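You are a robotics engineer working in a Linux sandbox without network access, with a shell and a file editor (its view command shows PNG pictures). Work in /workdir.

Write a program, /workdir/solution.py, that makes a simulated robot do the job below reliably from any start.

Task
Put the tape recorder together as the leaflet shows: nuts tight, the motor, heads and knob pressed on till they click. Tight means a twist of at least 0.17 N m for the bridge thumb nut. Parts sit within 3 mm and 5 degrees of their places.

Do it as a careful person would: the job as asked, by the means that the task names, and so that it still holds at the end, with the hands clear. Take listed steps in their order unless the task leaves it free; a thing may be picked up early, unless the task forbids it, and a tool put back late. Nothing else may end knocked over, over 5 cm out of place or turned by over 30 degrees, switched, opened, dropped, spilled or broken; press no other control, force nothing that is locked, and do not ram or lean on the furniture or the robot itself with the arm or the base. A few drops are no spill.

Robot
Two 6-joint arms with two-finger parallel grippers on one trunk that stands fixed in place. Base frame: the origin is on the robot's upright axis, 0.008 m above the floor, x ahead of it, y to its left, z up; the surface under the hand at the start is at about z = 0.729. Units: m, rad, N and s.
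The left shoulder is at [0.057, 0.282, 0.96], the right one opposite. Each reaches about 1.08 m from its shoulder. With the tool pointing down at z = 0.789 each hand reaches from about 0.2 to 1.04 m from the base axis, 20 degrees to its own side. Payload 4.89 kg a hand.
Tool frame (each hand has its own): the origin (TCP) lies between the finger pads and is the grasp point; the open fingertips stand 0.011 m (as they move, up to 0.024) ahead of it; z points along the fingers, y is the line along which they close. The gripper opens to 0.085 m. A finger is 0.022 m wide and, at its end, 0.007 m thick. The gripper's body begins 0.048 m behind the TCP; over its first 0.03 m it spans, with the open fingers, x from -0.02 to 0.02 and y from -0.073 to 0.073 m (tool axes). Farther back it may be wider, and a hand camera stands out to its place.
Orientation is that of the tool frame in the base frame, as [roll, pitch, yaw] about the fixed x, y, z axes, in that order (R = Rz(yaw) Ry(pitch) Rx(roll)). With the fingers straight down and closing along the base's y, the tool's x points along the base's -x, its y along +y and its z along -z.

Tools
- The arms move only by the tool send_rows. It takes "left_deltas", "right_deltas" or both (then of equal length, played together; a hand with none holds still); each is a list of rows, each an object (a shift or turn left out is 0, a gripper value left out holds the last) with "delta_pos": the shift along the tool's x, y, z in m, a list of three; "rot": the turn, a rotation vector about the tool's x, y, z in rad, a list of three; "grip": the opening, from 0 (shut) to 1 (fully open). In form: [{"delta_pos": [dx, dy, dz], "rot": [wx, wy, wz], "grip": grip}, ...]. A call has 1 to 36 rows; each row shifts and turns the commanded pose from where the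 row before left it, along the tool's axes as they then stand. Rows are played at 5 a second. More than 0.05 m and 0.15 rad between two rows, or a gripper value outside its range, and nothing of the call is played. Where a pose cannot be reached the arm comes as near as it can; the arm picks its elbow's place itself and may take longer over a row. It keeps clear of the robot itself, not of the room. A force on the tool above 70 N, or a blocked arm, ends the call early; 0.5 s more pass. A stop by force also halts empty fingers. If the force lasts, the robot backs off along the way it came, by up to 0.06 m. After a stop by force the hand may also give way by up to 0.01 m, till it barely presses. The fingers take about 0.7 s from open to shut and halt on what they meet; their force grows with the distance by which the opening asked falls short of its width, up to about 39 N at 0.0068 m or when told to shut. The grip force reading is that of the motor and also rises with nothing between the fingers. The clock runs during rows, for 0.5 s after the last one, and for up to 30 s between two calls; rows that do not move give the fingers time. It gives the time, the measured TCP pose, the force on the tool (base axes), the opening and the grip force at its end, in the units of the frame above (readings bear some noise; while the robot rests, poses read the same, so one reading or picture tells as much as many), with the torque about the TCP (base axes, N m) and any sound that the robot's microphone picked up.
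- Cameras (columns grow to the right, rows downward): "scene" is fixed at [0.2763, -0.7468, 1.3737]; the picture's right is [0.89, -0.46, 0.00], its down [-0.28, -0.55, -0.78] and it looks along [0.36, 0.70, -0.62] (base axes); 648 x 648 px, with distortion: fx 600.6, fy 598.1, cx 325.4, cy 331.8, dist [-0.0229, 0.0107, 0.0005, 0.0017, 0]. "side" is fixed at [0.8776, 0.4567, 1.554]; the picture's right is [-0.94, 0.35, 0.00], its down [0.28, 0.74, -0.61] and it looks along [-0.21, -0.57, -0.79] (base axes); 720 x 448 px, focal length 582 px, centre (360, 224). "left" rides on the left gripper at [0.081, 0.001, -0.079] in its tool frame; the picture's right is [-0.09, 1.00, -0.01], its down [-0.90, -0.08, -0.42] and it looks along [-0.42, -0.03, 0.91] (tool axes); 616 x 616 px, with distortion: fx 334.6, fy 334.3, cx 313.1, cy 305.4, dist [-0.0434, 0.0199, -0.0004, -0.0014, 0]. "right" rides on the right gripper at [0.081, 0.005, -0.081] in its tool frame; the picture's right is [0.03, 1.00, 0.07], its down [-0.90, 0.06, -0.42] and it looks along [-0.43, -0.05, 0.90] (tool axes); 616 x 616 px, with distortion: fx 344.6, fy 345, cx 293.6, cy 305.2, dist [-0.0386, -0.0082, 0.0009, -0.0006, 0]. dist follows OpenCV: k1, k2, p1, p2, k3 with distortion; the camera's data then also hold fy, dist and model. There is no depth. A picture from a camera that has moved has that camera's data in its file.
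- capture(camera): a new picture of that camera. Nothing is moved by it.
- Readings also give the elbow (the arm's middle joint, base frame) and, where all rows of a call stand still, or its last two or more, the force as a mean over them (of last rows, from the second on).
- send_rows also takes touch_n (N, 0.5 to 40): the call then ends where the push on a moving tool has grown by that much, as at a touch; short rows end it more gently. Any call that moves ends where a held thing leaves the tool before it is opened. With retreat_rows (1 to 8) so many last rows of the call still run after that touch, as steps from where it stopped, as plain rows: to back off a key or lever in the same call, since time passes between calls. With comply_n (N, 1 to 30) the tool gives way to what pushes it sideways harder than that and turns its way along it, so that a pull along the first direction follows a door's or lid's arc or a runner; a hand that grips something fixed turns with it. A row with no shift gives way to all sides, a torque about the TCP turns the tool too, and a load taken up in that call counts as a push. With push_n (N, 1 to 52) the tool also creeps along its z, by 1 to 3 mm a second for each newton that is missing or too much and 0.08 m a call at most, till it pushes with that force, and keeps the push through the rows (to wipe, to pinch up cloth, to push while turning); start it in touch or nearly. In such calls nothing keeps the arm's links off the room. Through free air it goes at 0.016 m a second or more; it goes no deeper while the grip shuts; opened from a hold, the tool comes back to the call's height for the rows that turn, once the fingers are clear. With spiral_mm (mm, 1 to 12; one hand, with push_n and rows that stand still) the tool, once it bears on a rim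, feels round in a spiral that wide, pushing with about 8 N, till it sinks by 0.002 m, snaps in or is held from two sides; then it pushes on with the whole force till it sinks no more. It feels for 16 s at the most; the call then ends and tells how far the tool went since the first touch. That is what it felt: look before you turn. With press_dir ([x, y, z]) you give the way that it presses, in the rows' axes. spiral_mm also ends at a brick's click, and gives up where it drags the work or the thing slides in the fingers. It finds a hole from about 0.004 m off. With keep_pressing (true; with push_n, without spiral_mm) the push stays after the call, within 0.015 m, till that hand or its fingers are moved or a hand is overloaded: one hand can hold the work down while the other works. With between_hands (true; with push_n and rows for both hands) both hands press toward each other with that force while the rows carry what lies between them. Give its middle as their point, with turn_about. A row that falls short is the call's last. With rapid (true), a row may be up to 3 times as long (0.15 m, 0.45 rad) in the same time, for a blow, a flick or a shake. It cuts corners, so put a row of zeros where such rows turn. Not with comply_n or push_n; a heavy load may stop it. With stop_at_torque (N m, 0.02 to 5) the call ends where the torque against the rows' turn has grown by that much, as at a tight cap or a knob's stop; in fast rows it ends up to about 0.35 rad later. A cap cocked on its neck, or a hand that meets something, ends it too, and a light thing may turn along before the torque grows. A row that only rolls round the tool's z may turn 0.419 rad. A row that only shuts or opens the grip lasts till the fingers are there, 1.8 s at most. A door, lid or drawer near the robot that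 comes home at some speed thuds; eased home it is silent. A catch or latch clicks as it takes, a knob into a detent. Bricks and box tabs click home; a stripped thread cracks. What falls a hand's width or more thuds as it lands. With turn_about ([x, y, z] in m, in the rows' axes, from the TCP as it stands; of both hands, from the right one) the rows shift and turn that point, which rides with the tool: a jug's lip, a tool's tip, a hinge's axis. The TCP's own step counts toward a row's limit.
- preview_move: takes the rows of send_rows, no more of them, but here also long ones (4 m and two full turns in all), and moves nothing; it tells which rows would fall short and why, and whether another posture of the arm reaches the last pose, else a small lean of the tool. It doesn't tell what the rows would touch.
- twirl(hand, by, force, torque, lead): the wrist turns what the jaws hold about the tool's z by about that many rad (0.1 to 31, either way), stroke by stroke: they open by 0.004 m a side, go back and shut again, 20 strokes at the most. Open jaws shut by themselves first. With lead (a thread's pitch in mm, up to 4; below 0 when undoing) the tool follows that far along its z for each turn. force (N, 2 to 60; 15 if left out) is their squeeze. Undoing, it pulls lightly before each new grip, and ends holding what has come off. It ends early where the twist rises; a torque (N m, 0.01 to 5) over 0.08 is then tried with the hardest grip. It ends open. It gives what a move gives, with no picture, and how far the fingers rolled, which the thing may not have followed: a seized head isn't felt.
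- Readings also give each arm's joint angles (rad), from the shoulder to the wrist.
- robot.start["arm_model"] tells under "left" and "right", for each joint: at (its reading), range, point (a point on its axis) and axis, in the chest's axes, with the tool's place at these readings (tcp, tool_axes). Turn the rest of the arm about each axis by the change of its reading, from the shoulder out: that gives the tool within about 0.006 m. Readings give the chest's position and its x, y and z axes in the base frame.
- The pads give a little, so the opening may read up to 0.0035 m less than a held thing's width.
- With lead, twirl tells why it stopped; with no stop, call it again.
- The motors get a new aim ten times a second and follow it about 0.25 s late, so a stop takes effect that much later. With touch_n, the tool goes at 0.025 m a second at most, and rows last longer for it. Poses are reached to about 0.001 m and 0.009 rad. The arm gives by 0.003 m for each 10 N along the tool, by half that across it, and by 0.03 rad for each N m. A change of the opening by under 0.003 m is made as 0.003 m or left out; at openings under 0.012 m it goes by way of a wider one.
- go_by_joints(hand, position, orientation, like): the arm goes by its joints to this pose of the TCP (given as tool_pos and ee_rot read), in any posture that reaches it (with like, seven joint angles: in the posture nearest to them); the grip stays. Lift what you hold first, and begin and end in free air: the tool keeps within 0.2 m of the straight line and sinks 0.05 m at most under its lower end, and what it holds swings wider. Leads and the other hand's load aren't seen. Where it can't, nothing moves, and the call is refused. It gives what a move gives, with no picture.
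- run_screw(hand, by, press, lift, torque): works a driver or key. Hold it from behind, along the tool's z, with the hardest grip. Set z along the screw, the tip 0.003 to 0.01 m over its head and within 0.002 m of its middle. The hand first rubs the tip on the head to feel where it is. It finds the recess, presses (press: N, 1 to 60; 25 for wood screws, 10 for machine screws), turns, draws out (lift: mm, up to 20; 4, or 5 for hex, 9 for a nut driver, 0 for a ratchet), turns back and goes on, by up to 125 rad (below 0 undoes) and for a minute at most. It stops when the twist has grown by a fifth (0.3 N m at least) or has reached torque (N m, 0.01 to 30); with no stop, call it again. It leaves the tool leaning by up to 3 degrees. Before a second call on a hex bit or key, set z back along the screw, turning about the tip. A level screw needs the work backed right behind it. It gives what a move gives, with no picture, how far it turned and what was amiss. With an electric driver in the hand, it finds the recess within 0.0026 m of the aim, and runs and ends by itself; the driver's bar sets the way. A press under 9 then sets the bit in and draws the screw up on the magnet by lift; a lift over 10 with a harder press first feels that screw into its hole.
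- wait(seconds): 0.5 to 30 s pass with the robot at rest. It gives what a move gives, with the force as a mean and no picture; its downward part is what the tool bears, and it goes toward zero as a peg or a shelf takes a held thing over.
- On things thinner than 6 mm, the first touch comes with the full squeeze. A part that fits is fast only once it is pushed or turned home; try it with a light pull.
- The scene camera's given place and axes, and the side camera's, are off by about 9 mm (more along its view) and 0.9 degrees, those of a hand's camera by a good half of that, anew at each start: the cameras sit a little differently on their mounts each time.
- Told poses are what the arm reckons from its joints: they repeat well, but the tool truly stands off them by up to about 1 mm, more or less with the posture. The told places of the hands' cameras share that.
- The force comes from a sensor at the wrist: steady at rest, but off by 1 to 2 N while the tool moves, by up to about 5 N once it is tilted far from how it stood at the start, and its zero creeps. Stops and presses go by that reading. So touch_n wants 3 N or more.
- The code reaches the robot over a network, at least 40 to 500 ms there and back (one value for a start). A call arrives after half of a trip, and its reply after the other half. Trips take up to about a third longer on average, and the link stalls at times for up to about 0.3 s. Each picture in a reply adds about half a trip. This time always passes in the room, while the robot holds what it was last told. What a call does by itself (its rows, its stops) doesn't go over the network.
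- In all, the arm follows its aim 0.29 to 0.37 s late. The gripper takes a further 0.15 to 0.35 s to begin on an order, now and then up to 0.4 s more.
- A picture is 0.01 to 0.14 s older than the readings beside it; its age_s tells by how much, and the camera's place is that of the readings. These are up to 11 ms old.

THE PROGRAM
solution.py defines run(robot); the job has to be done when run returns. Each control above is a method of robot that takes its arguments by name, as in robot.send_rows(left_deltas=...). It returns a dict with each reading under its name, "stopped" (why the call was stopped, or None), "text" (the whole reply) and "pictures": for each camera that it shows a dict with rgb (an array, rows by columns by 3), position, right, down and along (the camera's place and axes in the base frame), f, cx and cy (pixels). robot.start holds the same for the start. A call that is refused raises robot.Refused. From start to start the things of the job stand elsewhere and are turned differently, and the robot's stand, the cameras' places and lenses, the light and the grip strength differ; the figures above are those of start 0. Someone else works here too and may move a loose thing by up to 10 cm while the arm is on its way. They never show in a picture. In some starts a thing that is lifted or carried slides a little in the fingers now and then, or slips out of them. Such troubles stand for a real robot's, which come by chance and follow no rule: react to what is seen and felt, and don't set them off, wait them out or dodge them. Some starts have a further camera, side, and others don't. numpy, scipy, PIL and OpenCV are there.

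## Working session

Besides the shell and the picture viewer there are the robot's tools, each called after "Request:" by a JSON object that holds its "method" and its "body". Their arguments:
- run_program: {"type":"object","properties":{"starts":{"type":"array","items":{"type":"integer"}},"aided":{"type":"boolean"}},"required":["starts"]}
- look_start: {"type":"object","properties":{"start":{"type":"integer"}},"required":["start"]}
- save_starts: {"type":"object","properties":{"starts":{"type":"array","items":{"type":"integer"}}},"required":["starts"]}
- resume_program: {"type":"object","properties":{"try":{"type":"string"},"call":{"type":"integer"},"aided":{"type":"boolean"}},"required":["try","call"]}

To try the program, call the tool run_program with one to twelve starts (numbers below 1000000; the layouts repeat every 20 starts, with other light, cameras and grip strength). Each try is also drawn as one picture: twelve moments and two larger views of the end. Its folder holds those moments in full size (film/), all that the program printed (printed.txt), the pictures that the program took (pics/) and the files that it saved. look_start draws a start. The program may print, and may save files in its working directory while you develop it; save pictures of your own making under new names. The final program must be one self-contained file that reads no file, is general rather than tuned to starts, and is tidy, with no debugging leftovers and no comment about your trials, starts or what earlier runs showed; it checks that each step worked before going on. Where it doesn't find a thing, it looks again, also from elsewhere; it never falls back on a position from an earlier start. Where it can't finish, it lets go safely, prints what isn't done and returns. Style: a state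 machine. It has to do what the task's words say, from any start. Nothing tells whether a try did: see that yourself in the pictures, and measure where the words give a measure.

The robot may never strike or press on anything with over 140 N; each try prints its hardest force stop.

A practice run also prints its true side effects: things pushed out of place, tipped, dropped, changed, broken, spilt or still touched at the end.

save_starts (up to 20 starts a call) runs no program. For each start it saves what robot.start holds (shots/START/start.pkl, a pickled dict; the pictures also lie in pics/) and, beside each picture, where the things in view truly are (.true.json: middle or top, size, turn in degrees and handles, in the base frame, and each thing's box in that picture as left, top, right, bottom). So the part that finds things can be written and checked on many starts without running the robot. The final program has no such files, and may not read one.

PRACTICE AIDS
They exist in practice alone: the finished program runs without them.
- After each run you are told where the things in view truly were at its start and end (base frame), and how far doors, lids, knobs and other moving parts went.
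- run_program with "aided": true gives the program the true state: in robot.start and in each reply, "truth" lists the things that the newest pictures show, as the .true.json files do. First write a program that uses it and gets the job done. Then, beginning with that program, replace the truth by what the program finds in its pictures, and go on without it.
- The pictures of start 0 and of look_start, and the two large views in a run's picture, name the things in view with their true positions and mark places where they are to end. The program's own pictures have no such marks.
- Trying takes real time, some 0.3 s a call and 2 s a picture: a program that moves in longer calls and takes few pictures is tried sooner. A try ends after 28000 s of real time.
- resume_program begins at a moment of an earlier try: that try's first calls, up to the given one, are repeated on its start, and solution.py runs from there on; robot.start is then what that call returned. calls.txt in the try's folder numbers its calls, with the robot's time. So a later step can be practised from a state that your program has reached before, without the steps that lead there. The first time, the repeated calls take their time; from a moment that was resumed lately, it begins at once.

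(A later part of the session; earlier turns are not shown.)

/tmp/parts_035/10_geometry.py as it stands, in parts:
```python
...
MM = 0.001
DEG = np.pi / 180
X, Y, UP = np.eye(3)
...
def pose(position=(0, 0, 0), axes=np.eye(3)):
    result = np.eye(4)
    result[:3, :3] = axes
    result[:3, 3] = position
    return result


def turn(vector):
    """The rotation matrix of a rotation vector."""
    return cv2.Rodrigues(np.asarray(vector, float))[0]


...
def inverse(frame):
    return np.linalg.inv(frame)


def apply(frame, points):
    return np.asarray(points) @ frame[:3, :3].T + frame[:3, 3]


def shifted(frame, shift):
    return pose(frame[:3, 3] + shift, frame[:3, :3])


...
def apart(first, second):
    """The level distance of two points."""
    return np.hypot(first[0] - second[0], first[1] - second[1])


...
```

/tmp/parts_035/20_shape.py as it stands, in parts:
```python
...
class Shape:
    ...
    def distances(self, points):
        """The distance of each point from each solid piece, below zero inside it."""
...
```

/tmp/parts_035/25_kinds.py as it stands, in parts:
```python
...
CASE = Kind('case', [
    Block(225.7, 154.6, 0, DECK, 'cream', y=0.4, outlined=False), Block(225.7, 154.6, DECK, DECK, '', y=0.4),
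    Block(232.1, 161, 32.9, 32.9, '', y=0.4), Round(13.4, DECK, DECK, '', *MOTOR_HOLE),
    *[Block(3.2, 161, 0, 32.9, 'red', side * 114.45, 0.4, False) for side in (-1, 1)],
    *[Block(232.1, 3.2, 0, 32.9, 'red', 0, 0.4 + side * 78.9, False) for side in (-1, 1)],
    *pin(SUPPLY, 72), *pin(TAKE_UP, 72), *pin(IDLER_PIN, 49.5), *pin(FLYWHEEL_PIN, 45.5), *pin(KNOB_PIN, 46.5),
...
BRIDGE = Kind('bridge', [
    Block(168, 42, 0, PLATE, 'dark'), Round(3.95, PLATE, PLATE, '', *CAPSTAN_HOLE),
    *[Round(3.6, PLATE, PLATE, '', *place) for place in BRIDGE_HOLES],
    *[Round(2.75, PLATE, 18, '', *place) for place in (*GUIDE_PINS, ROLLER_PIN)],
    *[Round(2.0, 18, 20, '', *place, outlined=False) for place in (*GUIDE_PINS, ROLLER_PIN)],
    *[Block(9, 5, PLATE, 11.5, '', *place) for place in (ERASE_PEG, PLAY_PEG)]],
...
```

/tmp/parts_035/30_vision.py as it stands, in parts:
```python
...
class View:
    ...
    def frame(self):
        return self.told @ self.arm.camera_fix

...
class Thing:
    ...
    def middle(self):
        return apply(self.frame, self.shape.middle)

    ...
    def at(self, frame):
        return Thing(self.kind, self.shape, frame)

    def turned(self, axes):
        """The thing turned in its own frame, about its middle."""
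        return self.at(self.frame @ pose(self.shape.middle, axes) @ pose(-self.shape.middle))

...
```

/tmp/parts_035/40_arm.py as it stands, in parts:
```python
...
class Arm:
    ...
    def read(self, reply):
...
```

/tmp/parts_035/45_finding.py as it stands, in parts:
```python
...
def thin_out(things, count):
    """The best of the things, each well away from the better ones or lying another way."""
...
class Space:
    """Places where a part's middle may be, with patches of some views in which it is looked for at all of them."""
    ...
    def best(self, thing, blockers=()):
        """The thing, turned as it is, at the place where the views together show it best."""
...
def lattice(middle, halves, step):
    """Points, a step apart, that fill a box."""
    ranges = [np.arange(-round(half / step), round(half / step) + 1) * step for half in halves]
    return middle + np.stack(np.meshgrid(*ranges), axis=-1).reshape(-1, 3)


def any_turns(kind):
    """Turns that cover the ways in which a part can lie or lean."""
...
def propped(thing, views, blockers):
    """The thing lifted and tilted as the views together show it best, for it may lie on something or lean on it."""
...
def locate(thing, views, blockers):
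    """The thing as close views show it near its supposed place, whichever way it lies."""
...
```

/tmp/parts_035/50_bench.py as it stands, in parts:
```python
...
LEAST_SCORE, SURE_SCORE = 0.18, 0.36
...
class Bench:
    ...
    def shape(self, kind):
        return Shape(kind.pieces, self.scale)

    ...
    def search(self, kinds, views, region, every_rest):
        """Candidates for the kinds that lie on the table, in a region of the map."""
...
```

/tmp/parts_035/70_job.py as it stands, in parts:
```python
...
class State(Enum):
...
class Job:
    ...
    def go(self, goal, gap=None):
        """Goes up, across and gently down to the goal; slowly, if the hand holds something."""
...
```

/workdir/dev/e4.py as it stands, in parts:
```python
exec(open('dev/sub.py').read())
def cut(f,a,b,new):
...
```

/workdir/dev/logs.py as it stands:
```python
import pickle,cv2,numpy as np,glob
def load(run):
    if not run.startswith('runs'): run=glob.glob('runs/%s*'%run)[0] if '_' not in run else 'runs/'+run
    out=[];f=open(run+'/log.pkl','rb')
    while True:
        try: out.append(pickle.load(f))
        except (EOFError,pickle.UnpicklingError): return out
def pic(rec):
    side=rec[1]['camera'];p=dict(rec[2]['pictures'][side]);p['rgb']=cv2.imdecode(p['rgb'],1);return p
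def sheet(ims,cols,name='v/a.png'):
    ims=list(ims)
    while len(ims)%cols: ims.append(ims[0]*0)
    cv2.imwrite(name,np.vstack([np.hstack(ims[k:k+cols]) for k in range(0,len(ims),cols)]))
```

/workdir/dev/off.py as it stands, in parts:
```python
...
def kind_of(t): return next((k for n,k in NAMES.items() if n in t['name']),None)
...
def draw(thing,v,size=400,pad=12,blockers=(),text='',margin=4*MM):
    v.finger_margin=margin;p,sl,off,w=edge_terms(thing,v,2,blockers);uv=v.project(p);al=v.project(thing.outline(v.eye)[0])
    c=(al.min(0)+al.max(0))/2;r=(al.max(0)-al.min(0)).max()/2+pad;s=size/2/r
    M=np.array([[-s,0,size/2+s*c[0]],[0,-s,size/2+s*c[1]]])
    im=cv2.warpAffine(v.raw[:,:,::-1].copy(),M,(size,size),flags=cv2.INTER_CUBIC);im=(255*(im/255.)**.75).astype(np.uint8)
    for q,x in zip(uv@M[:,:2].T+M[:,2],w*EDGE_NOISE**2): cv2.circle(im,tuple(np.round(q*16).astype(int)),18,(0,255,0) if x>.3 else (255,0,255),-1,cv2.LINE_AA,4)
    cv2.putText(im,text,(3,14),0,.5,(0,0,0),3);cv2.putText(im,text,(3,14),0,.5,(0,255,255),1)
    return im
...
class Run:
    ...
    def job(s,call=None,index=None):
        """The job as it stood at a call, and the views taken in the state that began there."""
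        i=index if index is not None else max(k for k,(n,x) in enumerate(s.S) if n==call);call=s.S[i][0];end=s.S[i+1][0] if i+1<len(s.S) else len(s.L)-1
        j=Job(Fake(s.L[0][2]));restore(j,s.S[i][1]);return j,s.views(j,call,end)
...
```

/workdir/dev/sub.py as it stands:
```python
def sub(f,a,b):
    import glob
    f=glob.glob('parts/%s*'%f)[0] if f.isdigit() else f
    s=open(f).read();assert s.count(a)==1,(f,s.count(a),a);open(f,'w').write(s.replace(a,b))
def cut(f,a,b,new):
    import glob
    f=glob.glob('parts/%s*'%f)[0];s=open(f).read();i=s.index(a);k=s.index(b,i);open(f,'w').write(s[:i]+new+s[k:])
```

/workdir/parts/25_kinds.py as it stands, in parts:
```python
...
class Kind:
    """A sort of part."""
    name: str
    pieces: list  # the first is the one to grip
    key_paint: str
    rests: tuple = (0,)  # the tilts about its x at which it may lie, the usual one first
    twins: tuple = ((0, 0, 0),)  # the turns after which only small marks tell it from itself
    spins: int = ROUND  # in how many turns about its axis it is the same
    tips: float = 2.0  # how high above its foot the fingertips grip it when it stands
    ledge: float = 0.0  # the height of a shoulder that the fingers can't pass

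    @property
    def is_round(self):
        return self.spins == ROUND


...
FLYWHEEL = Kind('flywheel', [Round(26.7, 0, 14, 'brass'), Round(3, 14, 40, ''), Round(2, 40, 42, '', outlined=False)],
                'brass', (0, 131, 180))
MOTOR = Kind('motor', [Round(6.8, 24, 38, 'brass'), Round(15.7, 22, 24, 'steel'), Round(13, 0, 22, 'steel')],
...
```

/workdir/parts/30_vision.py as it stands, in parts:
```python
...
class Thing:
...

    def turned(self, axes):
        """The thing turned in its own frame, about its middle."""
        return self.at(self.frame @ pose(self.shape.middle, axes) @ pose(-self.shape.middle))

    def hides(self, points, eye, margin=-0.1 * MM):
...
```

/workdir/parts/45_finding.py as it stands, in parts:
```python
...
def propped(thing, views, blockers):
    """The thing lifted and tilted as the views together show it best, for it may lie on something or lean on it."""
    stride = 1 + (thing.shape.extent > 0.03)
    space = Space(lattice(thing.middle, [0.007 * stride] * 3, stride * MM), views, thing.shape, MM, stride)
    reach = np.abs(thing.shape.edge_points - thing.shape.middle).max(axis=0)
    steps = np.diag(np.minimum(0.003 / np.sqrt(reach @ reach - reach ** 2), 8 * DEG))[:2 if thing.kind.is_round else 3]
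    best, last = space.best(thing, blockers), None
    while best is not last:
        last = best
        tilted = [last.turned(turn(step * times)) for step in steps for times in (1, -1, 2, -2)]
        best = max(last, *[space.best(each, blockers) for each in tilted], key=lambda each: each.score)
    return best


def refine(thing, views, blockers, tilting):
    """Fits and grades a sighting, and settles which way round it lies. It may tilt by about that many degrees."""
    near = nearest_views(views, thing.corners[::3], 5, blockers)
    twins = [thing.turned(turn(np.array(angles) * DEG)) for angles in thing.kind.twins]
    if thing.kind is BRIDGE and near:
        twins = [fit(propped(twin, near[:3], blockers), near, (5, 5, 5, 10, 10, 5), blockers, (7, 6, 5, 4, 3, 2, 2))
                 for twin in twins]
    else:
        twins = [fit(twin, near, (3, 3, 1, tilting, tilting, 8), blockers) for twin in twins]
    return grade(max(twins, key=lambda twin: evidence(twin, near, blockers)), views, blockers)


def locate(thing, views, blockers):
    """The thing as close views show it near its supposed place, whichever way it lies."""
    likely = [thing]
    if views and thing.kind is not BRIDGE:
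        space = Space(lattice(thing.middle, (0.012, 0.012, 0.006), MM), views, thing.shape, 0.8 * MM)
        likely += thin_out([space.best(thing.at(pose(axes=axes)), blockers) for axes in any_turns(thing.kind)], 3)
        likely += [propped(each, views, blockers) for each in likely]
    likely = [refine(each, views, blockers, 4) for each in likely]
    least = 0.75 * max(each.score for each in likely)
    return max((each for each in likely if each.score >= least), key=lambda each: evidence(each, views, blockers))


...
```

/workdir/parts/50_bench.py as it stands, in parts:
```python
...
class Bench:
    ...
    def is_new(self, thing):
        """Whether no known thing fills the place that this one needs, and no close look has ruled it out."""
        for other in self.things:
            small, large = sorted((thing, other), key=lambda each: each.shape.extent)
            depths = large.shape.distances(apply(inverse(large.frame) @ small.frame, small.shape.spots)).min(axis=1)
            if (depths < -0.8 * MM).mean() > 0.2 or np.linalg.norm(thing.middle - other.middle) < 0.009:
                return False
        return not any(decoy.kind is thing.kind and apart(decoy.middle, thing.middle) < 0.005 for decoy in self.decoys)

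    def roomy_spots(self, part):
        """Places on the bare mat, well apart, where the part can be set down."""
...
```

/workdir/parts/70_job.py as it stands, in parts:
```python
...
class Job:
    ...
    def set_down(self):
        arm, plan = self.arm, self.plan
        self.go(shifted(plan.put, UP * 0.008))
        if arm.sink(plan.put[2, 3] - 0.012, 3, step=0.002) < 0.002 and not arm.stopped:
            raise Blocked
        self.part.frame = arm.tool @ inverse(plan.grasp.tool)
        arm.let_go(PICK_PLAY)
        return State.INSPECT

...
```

View /workdir/v/a.png

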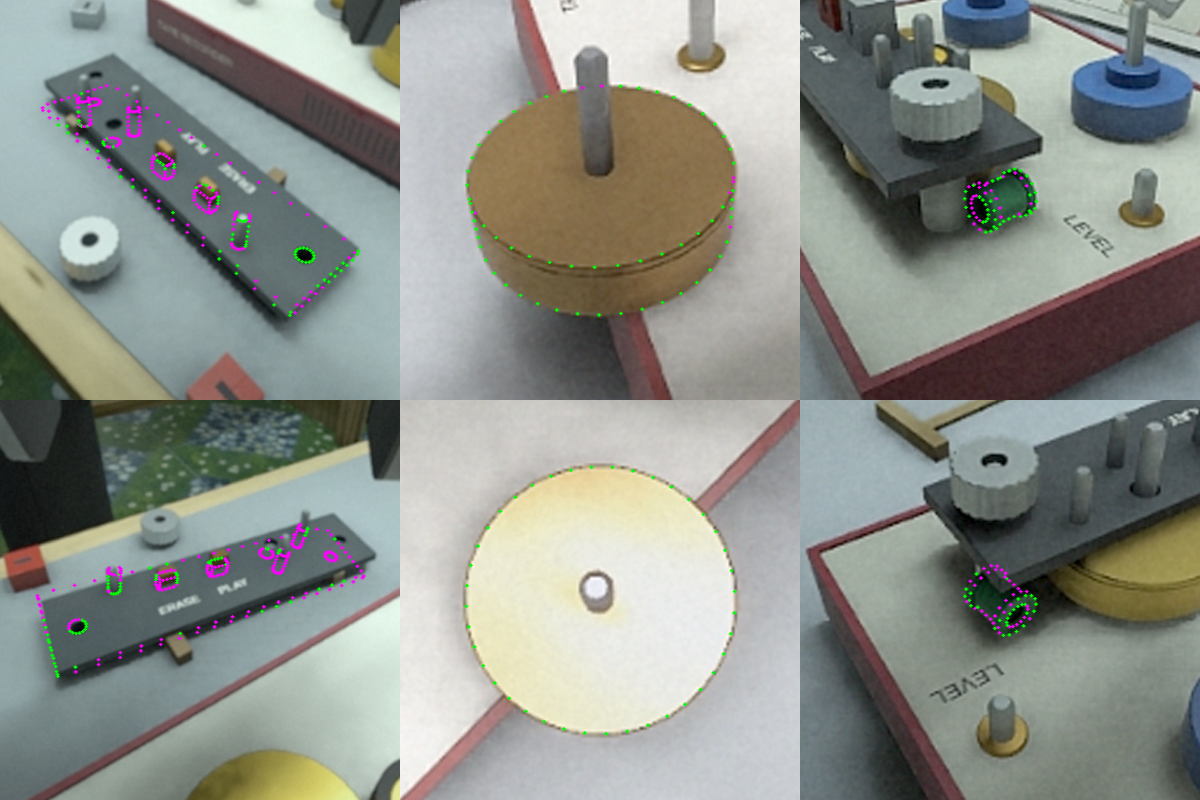

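```bash
cd /workdir && python - <<'EOF'
exec(open('dev/sub.py').read())
sub('25',"""                'brass', (0, 131, 180))""","""                'brass', (0, 131, 180), ((0, 0, 0), (180, 0, 0)))""")
sub('25',"# the turns after which only small marks tell it from itself","# the turns of its first piece after which only small features tell it from itself")
sub('30','''    def turned(self, axes):
        """The thing turned in its own frame, about its middle."""
        return self.at(self.frame @ pose(self.shape.middle, axes) @ pose(-self.shape.middle))
''','''    def turned(self, vector, pivot):
        """The thing turned by a rotation vector about a pivot, both in its own frame."""
        return self.at(self.frame @ pose(pivot, turn(vector)) @ pose(-pivot))
''')
sub('45',"last.turned(turn(step * times))","last.turned(step * times, last.shape.middle)")
sub('45',"thing.turned(turn(np.array(angles) * DEG))","thing.turned(np.array(angles) * DEG, thing.shape.middles[0])")
sub('45','''    if views and thing.kind is not BRIDGE:
        space = Space(lattice(thing.middle, (0.012, 0.012, 0.006), MM), views, thing.shape, 0.8 * MM)
        likely += thin_out([space.best(thing.at(pose(axes=axes)), blockers) for axes in any_turns(thing.kind)], 3)
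        likely += [propped(each, views, blockers) for each in likely]
''','''    if views:
        stride = 1 + (thing.kind is BRIDGE)
        places = lattice(thing.middle, stride * np.array([0.012, 0.012, 0.006]), stride * MM)
        space = Space(places, views, thing.shape, 0.4 * (1 + stride) * MM, stride)
        likely += thin_out([space.best(thing.at(pose(axes=axes)), blockers) for axes in any_turns(thing.kind)], 3)
        likely += [propped(each, views, blockers) for each in likely if thing.kind is not BRIDGE]
''')
sub('50','''        return not any(decoy.kind is thing.kind and apart(decoy.middle, thing.middle) < 0.005 for decoy in self.decoys)
''','''        return not any(decoy.kind is thing.kind and np.linalg.norm(decoy.middle - thing.middle) < 0.005
                       for decoy in self.decoys)
''')
sub('70','''        arm, plan = self.arm, self.plan
        self.go(shifted(plan.put, UP * 0.008))
''','''        """Feels the part down on to the mat; from higher up if the hand has met something early before."""
        arm, plan = self.arm, self.plan
        self.go(shifted(plan.put, UP * (0.008 + 0.015 * min(self.tries[State.RECOVER], 2))))
''')
EOF
grep -n "turned(" parts/*.py | cut -c1-60; cat > dev/l2.py <<'EOF'
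exec(open('dev/off.py').read())
import re
name=sys.argv[1];out=[]
for run in sys.argv[2:]:
    R=Run(os.path.basename(run))
    for i,l in enumerate(R.T):
        if ' %s INSPECT>'%name in l:
            j,V=R.job(index=i);t=time.process_time();s=locate(j.part,V,j.bench.assembly);old=float(re.search(r'loc s([\d.]+)',l)[1])
            T=[x for v in V for x in v.truth or [] if kind_of(x) is s.kind]
            T=min(T,key=lambda x:np.linalg.norm(x['centre']-s.middle)) if T else None
            e=T and (np.linalg.norm(T['centre']-s.middle)*1000,abs(T['tilt']-s.tilt/DEG));out.append(time.process_time()-t)
            if abs(s.score-old)>.06 or s.score>LEAST_SCORE and(not e or e[0]>2.5 or e[1]>4): print(run[-12:],l.split()[0],'old %.2f new %.2f'%(old,s.score),e and 'err %.1f mm %.0f deg'%e,flush=True)
print(name,len(out),'cases, cpu mean %.0f max %.0f'%(np.mean(out),max(out)))
EOF
timeout 560 python dev/l2.py bridge runs/036_start317 runs/036_start31[2368] runs/035_start1013 runs/023_start30[0-4] > /tmp/o1 2>&1 & timeout 560 python dev/l2.py flywheel runs/036_* runs/035_* runs/023_*; wait; cat /tmp/o1
```

```text
parts/30_vision.py:115:    def turned(self, vector, pivot):
parts/45_finding.py:223:        tilted = [last.turned(step *
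parts/45_finding.py:231:    twins = [thing.turned(np.array(a
036_start314 241 old 0.40 new 0.47 err 1.1 mm 0 deg
flywheel 54 cases, cpu mean 1 max 2
036_start317 394 old 0.22 new 0.48 err 1.4 mm 1 deg
036_start317 409 old 0.22 new 0.49 err 1.1 mm 1 deg
036_start317 424 old 0.21 new 0.48 err 1.3 mm 1 deg
036_start317 439 old 0.22 new 0.49 err 1.3 mm 1 deg
036_start317 454 old 0.21 new 0.48 err 1.3 mm 1 deg
036_start318 352 old 0.29 new 0.45 err 0.6 mm 0 deg
023_start304 459 old 0.14 new 0.38 err 1.0 mm 0 deg
bridge 28 cases, cpu mean 10 max 11
```

```bash
cd /workdir; (for k in platter "thumb nut" "empty reel"; do timeout 280 python dev/l2.py "$k" runs/036_* runs/023_*; done > /tmp/o1 2>&1) & for k in motor "full reel" "play head"; do timeout 280 python dev/l2.py "$k" runs/036_*; done; wait; cat /tmp/o1
```

```text
motor 33 cases, cpu mean 1 max 1
036_start312 1101 old 0.43 new 0.43 err 0.6 mm 61 deg
036_start312 1122 old 0.34 new 0.34 err 1.9 mm 14 deg
full reel 13 cases, cpu mean 2 max 3
play head 30 cases, cpu mean 4 max 5
platter 94 cases, cpu mean 1 max 1
036_start313 483 old 0.46 new 0.46 err 1.4 mm 12 deg
036_start313 496 old 0.25 new 0.25 err 4.1 mm 1 deg
036_start313 515 old 0.25 new 0.25 err 2.0 mm 15 deg
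036_start313 528 old 0.22 new 0.22 err 2.5 mm 6 deg
036_start313 632 old 0.23 new 0.23 err 43.0 mm 132 deg
036_start313 645 old 0.23 new 0.23 err 45.7 mm 117 deg
036_start313 653 old 0.23 new 0.23 err 187.5 mm 55 deg
036_start313 754 old 0.31 new 0.31 err 1.3 mm 6 deg
036_start315 681 old 0.45 new 0.45 err 1.9 mm 6 deg
023_start306 443 old 0.59 new 0.59 None
Traceback (most recent call last):
  File "/workdir/dev/l2.py", line 8, in <module>
    j,V=R.job(index=i);t=time.process_time();s=locate(j.part,V,j.bench.assembly);old=float(re.search(r'loc s([\d.]+)',l)[1])
                                                                                           ~~~~~~~~~~~~~~~~~~~~~~~~~~~~~^^^
TypeError: 'NoneType' object is not subscriptable
empty reel 19 cases, cpu mean 2 max 2
```

```bash
cd /workdir && grep " thumb nut " runs/036_start313/trace.txt | sed -n '/SLIP/,$p' | grep -v "CHOOSE>INSPECT" | head -17 | cut -c1-175; echo; grep " thumb nut " runs/036_start315/trace.txt | sed -n '/SLIP/,$p' | grep -v "CHOOSE>" | head -11 | sed 's/stock.*seek/seek/' | cut -c1-215
```

```text
467 t1008 thumb nut AIM>HUNT: SLIP [0.654, 0.0, 0.847] TRUE (146.5 -21.8 -23.4) t0 y0
471 t1030 thumb nut HUNT>CHOOSE: case (-0.7 -0.2 0.5) 0.1 s0.57 ; seek 23s 0.23(793.0 -21.4 76.8) t7 0.23(798.3 -33.1 59.2) t41 0.15(538.3 233.4 18.6) t179 0.12(537.9 218.8 18
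483 t1068 thumb nut INSPECT>DRAG: loc s0.46 (7.3 0.6 -13.9) tilt 12 turn 15; plan inf 7s TRUE (0.7 -1.2 0.1) t0 y0
491 t1089 thumb nut DRAG>INSPECT: sink 9.4T; push5 dz-6.4 F[ 0. -0.  0.] TRUE (-2.2 -15.9 0.1) t0 y0
496 t1100 thumb nut INSPECT>GRASP: loc s0.25 (-1.0 -12.7 2.4) tilt 1 turn 14; plan 3.1 left seat g0.0 lean 1>0 1s TRUE (-1.2 -3.2 -2.4) t0 y0
504 t1122 thumb nut GRASP>RECOVER: fit thum (-0.9 -0.4 -0.0) <0.0 0.0 0.0>; s0.08 TRUE (-2.0 -3.8 -2.4) t0 y0
514 t1123 thumb nut RECOVER>INSPECT:  TRUE (-2.0 -3.8 -2.4) t0 y0
515 t1138 thumb nut INSPECT>GRASP: loc s0.25 (-0.1 -4.0 -3.0) tilt 15 turn 62; plan 7.7 left mat g1.3 lean 5>0 10s TRUE (-1.8 0.2 0.7) t0 y0
523 t1156 thumb nut GRASP>INSPECT: fit thum (1.1 -0.2 0.0) <-0.0 -0.0 0.0>; s0.00 TRUE (-1.8 0.2 0.7) t0 y0
528 t1169 thumb nut INSPECT>HUNT: loc s0.22 (0.2 1.6 0.6) tilt 6 turn 26 TRUE (-1.8 0.2 0.7) t0 y0
536 t1193 thumb nut HUNT>CHOOSE: case (0.9 -0.3 -0.3) 0.0 s0.59 ; seek 29s 0.21(662.8 -51.2 58.0) t57 0.20(815.5 -155.0 33.7) t156 0.23(798.3 -33.1 59.2) t41 0.15(538.3 233.4 
548 t1237 thumb nut INSPECT>CHOOSE: loc s0.14 (-1.3 -0.3 -0.2) tilt 59 turn 5 TRUE (138.2 29.2 5.0) t0 y0
556 t1257 thumb nut INSPECT>CHOOSE: loc s0.16 (-10.4 -11.5 -2.6) tilt 67 turn 107 TRUE (-14.5 133.0 29.3) t0 y0
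566 t1274 thumb nut INSPECT>CHOOSE: loc s0.17 (6.7 9.2 0.1) tilt 38 turn 119 TRUE (2.7 11.1 3.8) t0 y0
574 t1274 thumb nut CHOOSE>TAKE_STOCK: 
574 t1370 thumb nut TAKE_STOCK>CHOOSE: case (-0.1 0.3 0.4) -0.0 s0.56 ; stock 9 empt 0.59 knob 0.58 play 0.53 pinc 0.52 full 0.49 tape 0.48 tape 0.46 eras 0.43 thum 0.20; seek
632 t1412 thumb nut INSPECT>DRAG: loc s0.23 (4.0 -8.7 -3.5) tilt 132 turn 175; plan inf 1s TRUE (41.4 1.5 11.5) t0 y0

475 t1134 thumb nut AIM>HUNT: SLIP [0.638, 0.017, 0.851] TRUE (4.8 -8.2 -51.0) t90 y0
479 t1157 thumb nut HUNT>CHOOSE: case (-0.1 0.0 -0.0) 0.0 s0.65 ; seek 25s 0.24(684.9 -32.6 45.5) t72 0.22(719.5 93.5 63.2) t27 0.14(683.3 273.4 19.3) t179 0.44(683.6 264.6 19.0) t13
491 t1199 thumb nut INSPECT>CHOOSE: loc s0.13 (11.2 4.2 3.7) tilt 133 turn 62 TRUE (-40.9 41.6 -1.7) t90 y0
499 t1216 thumb nut INSPECT>CHOOSE: loc s0.12 (5.1 5.7 -1.5) tilt 26 turn 5 TRUE (-52.5 30.5 2.6) t0 y0
507 t1317 thumb nut TAKE_STOCK>CHOOSE: case (-0.2 -0.1 0.1) -0.0 s0.67 ; seek 152s 0.26(657.6 -37.9 78.5) t116 0.24(1141.0 -81.0 10.3) t49 0.13(842.0 252.3 10.1) t90 0.13(964.4 500.0 9.6) t91
565 t1360 thumb nut INSPECT>CHOOSE: loc s0.16 (12.7 4.4 -7.1) tilt 66 turn 85 TRUE (-13.6 46.9 -34.7) t90 y0
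573 t1379 thumb nut INSPECT>CHOOSE: loc s0.10 (18.5 14.0 5.9) tilt 68 turn 43 TRUE (-497.0 90.0 33.5) t90 y0
581 t1484 thumb nut TAKE_STOCK>CHOOSE: case (0.6 1.7 0.6) 0.2 s0.68 ; seek 150s 0.25(1078.5 261.2 -2.2) t66 0.24(643.0 9.6 44.7) t96 0.12(709.3 -334.2 9.9) t92 0.12(950.2 -155.9 11.1) t91
639 t1530 thumb nut INSPECT>CHOOSE: loc s0.08 (-18.2 -18.9 -10.7) tilt 136 turn 149 TRUE (-411.5 -137.2 68.0) t0 y0
647 t1547 thumb nut INSPECT>DRAG: loc s0.25 (0.6 -1.8 -1.1) tilt 89 turn 8; plan inf 1s TRUE (0.5 1.3 0.2) t90 y0
655 t1562 thumb nut DRAG>INSPECT: sink 11.8T; push5 dz-4.0 F[ 2. -0.  0.] TRUE (8.2 10.3 -0.8) t50 y0
```

```bash
cd /workdir && python - <<'EOF'
exec(open('dev/sub.py').read())
sub('50','''        for other in self.things:
            small, large = sorted((thing, other), key=lambda each: each.shape.extent)
            depths = large.shape.distances(apply(inverse(large.frame) @ small.frame, small.shape.spots)).min(axis=1)
            if (depths < -0.8 * MM).mean() > 0.2 or np.linalg.norm(thing.middle - other.middle) < 0.009:
                return False
        return not any(decoy.kind is thing.kind and np.linalg.norm(decoy.middle - thing.middle) < 0.005
                       for decoy in self.decoys)
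''','''        return not any(overlap(thing, other) for other in self.things) and not any(
            decoy.kind is thing.kind and np.linalg.norm(decoy.middle - thing.middle) < 0.005 for decoy in self.decoys)
''')
sub('45','''def locate(thing, views, blockers):
    """The thing as close views show it near its supposed place, whichever way it lies."""
''','''def overlap(first, second):
    small, large = sorted((first, second), key=lambda each: each.shape.extent)
    depths = large.shape.distances(apply(inverse(large.frame) @ small.frame, small.shape.spots)).min(axis=1)
    return (depths < -0.8 * MM).mean() > 0.2 or np.linalg.norm(first.middle - second.middle) < 0.009


def locate(thing, views, blockers):
    """The thing as close views show it near its supposed place, whichever way it lies; fitted parts don't count."""
''')
sub('45','''    least = 0.75 * max(each.score for each in likely)
''','''    for each, other in itertools.product(likely, blockers):
        if other.kind not in (CASE, BRIDGE) and overlap(each, other):
            each.score = 0.0
    least = 0.75 * max(each.score for each in likely)
''')
EOF
python dev/mg.py 036 | cut -c1-120; grep " full reel " runs/036_start312/trace.txt | grep -v "CHOOSE>" | sed -n '3,12p' | sed 's/case.*seek/seek/' | awk '{print substr($0,1,130) " ... " $(NF-1)}'; cat > /tmp/t6.py <<'EOF'
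exec(open('dev/off.py').read())
j,V=Run('036_start313').job(483);s=locate(j.part,V,j.bench.assembly);print('313',s.score,s.middle)
ims=[];R=Run('036_start312')
for call in(1101,1122):
    j,V=R.job(call);s=locate(j.part,V,j.bench.assembly);ims+=[draw(s,v,300,pad=15) for v in V[:2]]
cv2.imwrite('v/a.png',np.hstack(ims))
EOF
python /tmp/t6.py
```

```text
motor        n12 seen short/tilt max [0.3 1. ] min score 0.5 | true xy 1.7 z -1.4..0.8 tilt 0
flywheel     n11 seen short/tilt max [1.1 0.5] min score 0.49 | true xy 1.0 z 0.2..1.7 tilt 0
idler        n11 seen short/tilt max [0.9 1. ] min score 0.45 | true xy 1.5 z 0.1..2.0 tilt 180
platter      n22 seen short/tilt max [1.  0.9] min score 0.44 | true xy 1.8 z 0.1..1.9 tilt 0
bridge       n10 seen short/tilt max [1.1 0.4] min score 0.32 | true xy 1.2 z -1.7..-0.2 tilt 0
thumb nut    n20 seen short/tilt max [0.6 2.4] min score 0.34 | true xy 1.2 z -0.4..1.4 tilt 0
play head    n10 seen short/tilt max [1.5 1.7] min score 0.3 | true xy 1.3 z -0.1..1.5 tilt 1
erase head   n10 seen short/tilt max [0.8 1.7] min score 0.39 | true xy 1.7 z -0.4..1.5 tilt 1
tape guide   n19 seen short/tilt max [0.8 1.9] min score 0.23 | true xy 1.9 z -0.6..0.8 tilt 180
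pinch roller n9 seen short/tilt max [1.  1.5] min score 0.42 | true xy 1.6 z -0.2..1.4 tilt 0
empty reel   n9 seen short/tilt max [1.2 0.7] min score 0.22 | true xy 1.8 z 0.5..1.9 tilt 0
full reel    n9 seen short/tilt max [1.  0.6] min score 0.34 | true xy 1.4 z 0.5..1.9 tilt 0
knob         n9 seen short/tilt max [1.2 0.7] min score 0.4 | true xy nan z nan..nan tilt nan
1085 t2279 full reel AIM>HUNT: SLIP [0.635, -0.117, 0.846] TRUE (0.2 -3.7 -63.5) t59 y0 ... t59
1089 t2299 full reel HUNT>CHOOSE: seek 4s 0.38(635.0 -120.3 27.3) t121 0.10(632.7 -130.0 29.7) t91 0.30(658.6 -128.7 3.5) t91 0.17 ... 7.1)
1101 t2319 full reel INSPECT>GRASP: loc s0.43 (0.2 0.1 -0.3) tilt 120 turn 1; plan 6.7 right mat g0.0 lean 0>0 2s TRUE (-0.2 0.2 0 ... t59
1109 t2336 full reel GRASP>SET_DOWN: fit full (-0.2 0.2 -0.0) <-0.0 0.3 -1.4>; s0.47 TRUE (0.9 -0.1 8.6) t59 y0 ... t59
1117 t2348 full reel SET_DOWN>INSPECT: sink 10.0T TRUE (0.7 -10.4 -21.5) t0 y0 ... t0
1122 t2361 full reel INSPECT>GRASP: loc s0.34 (-0.2 -8.7 -21.4) tilt 14 turn 146; plan 0.1 right seat g0.0 lean 14>0 0s TRUE (1.0  ... t0
1130 t2379 full reel GRASP>AIM: fit full (-0.3 -0.3 -0.0) <0.1 -0.2 -0.2>; s0.35 TRUE (1.0 -1.3 5.0) t0 y0 ... t0
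1138 t2396 full reel AIM>INSERT: case (0.9 0.2 0.4) 0.1 s0.53 ; case (-0.0 -0.3 -0.8) -0.0 s0.59 ; held s0.31 (-0.4 -0.0 -1.7) TRU ... t13
1148 t2415 full reel INSERT>CHECK: settle1 (-0.2 0.2 0.1); sink 24.6T; sink 24.2T; sink 22.8T; spiral10 dz-17.1 F[-1.  0.  1.]; si ... t0
1155 t2426 full reel CHECK>CHOOSE: case (0.2 -0.1 -0.1) -0.0 s0.62 ; fit full (-0.1 0.1 0.8) <-0.5 0.5 -0.0>; s0.40 ... -0.0>;
313 0.0880095437169075 [ 0.8 -0.   0.8]
```

View /workdir/v/a.png

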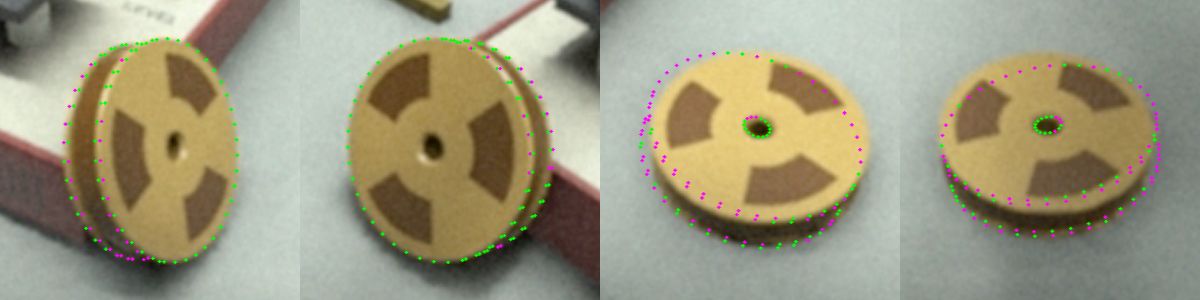

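```bash
cd /workdir && awk 'length>120{print FILENAME":"FNR}' parts/*.py; wc -l parts/*.py; cat build.py
```

```text
    89 parts/10_geometry.py
   139 parts/20_shape.py
   125 parts/25_kinds.py
   269 parts/30_vision.py
   144 parts/40_arm.py
   329 parts/45_finding.py
   226 parts/50_bench.py
   286 parts/60_planning.py
   458 parts/70_job.py
  2065 total
import sys,glob,pickle
a=dict(x.split('=') for x in sys.argv[1:] if '=' in x)
s=''.join(open(f).read() for f in sorted(glob.glob('parts/*.py')))
if 'final' not in sys.argv:
    snap=None
    if 'run' in a:
        f=open('runs/%s/snaps.pkl'%a['run'],'rb')
        try:
            while True:
                n,x=pickle.load(f)
                if n==int(a['call']): snap=x
        except EOFError: pass
        snap['state']=a.get('state',snap['state']);print(snap['state']);snap=pickle.dumps(snap)
    import zlib,base64
    s+=open('dev/rec.py').read()+'\nimport zlib,base64\nUNTIL=%s\nRESUME=%s\n'%(a.get('until',99),snap and 'zlib.decompress(base64.b64decode(%r))'%base64.b64encode(zlib.compress(snap)))+open('dev/tail.py').read()+(open(a['hook']).read() if 'hook' in a else '')
open('solution.py','w').write(s);compile(s,'s','exec');print(s.count('\n'),'lines')
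```

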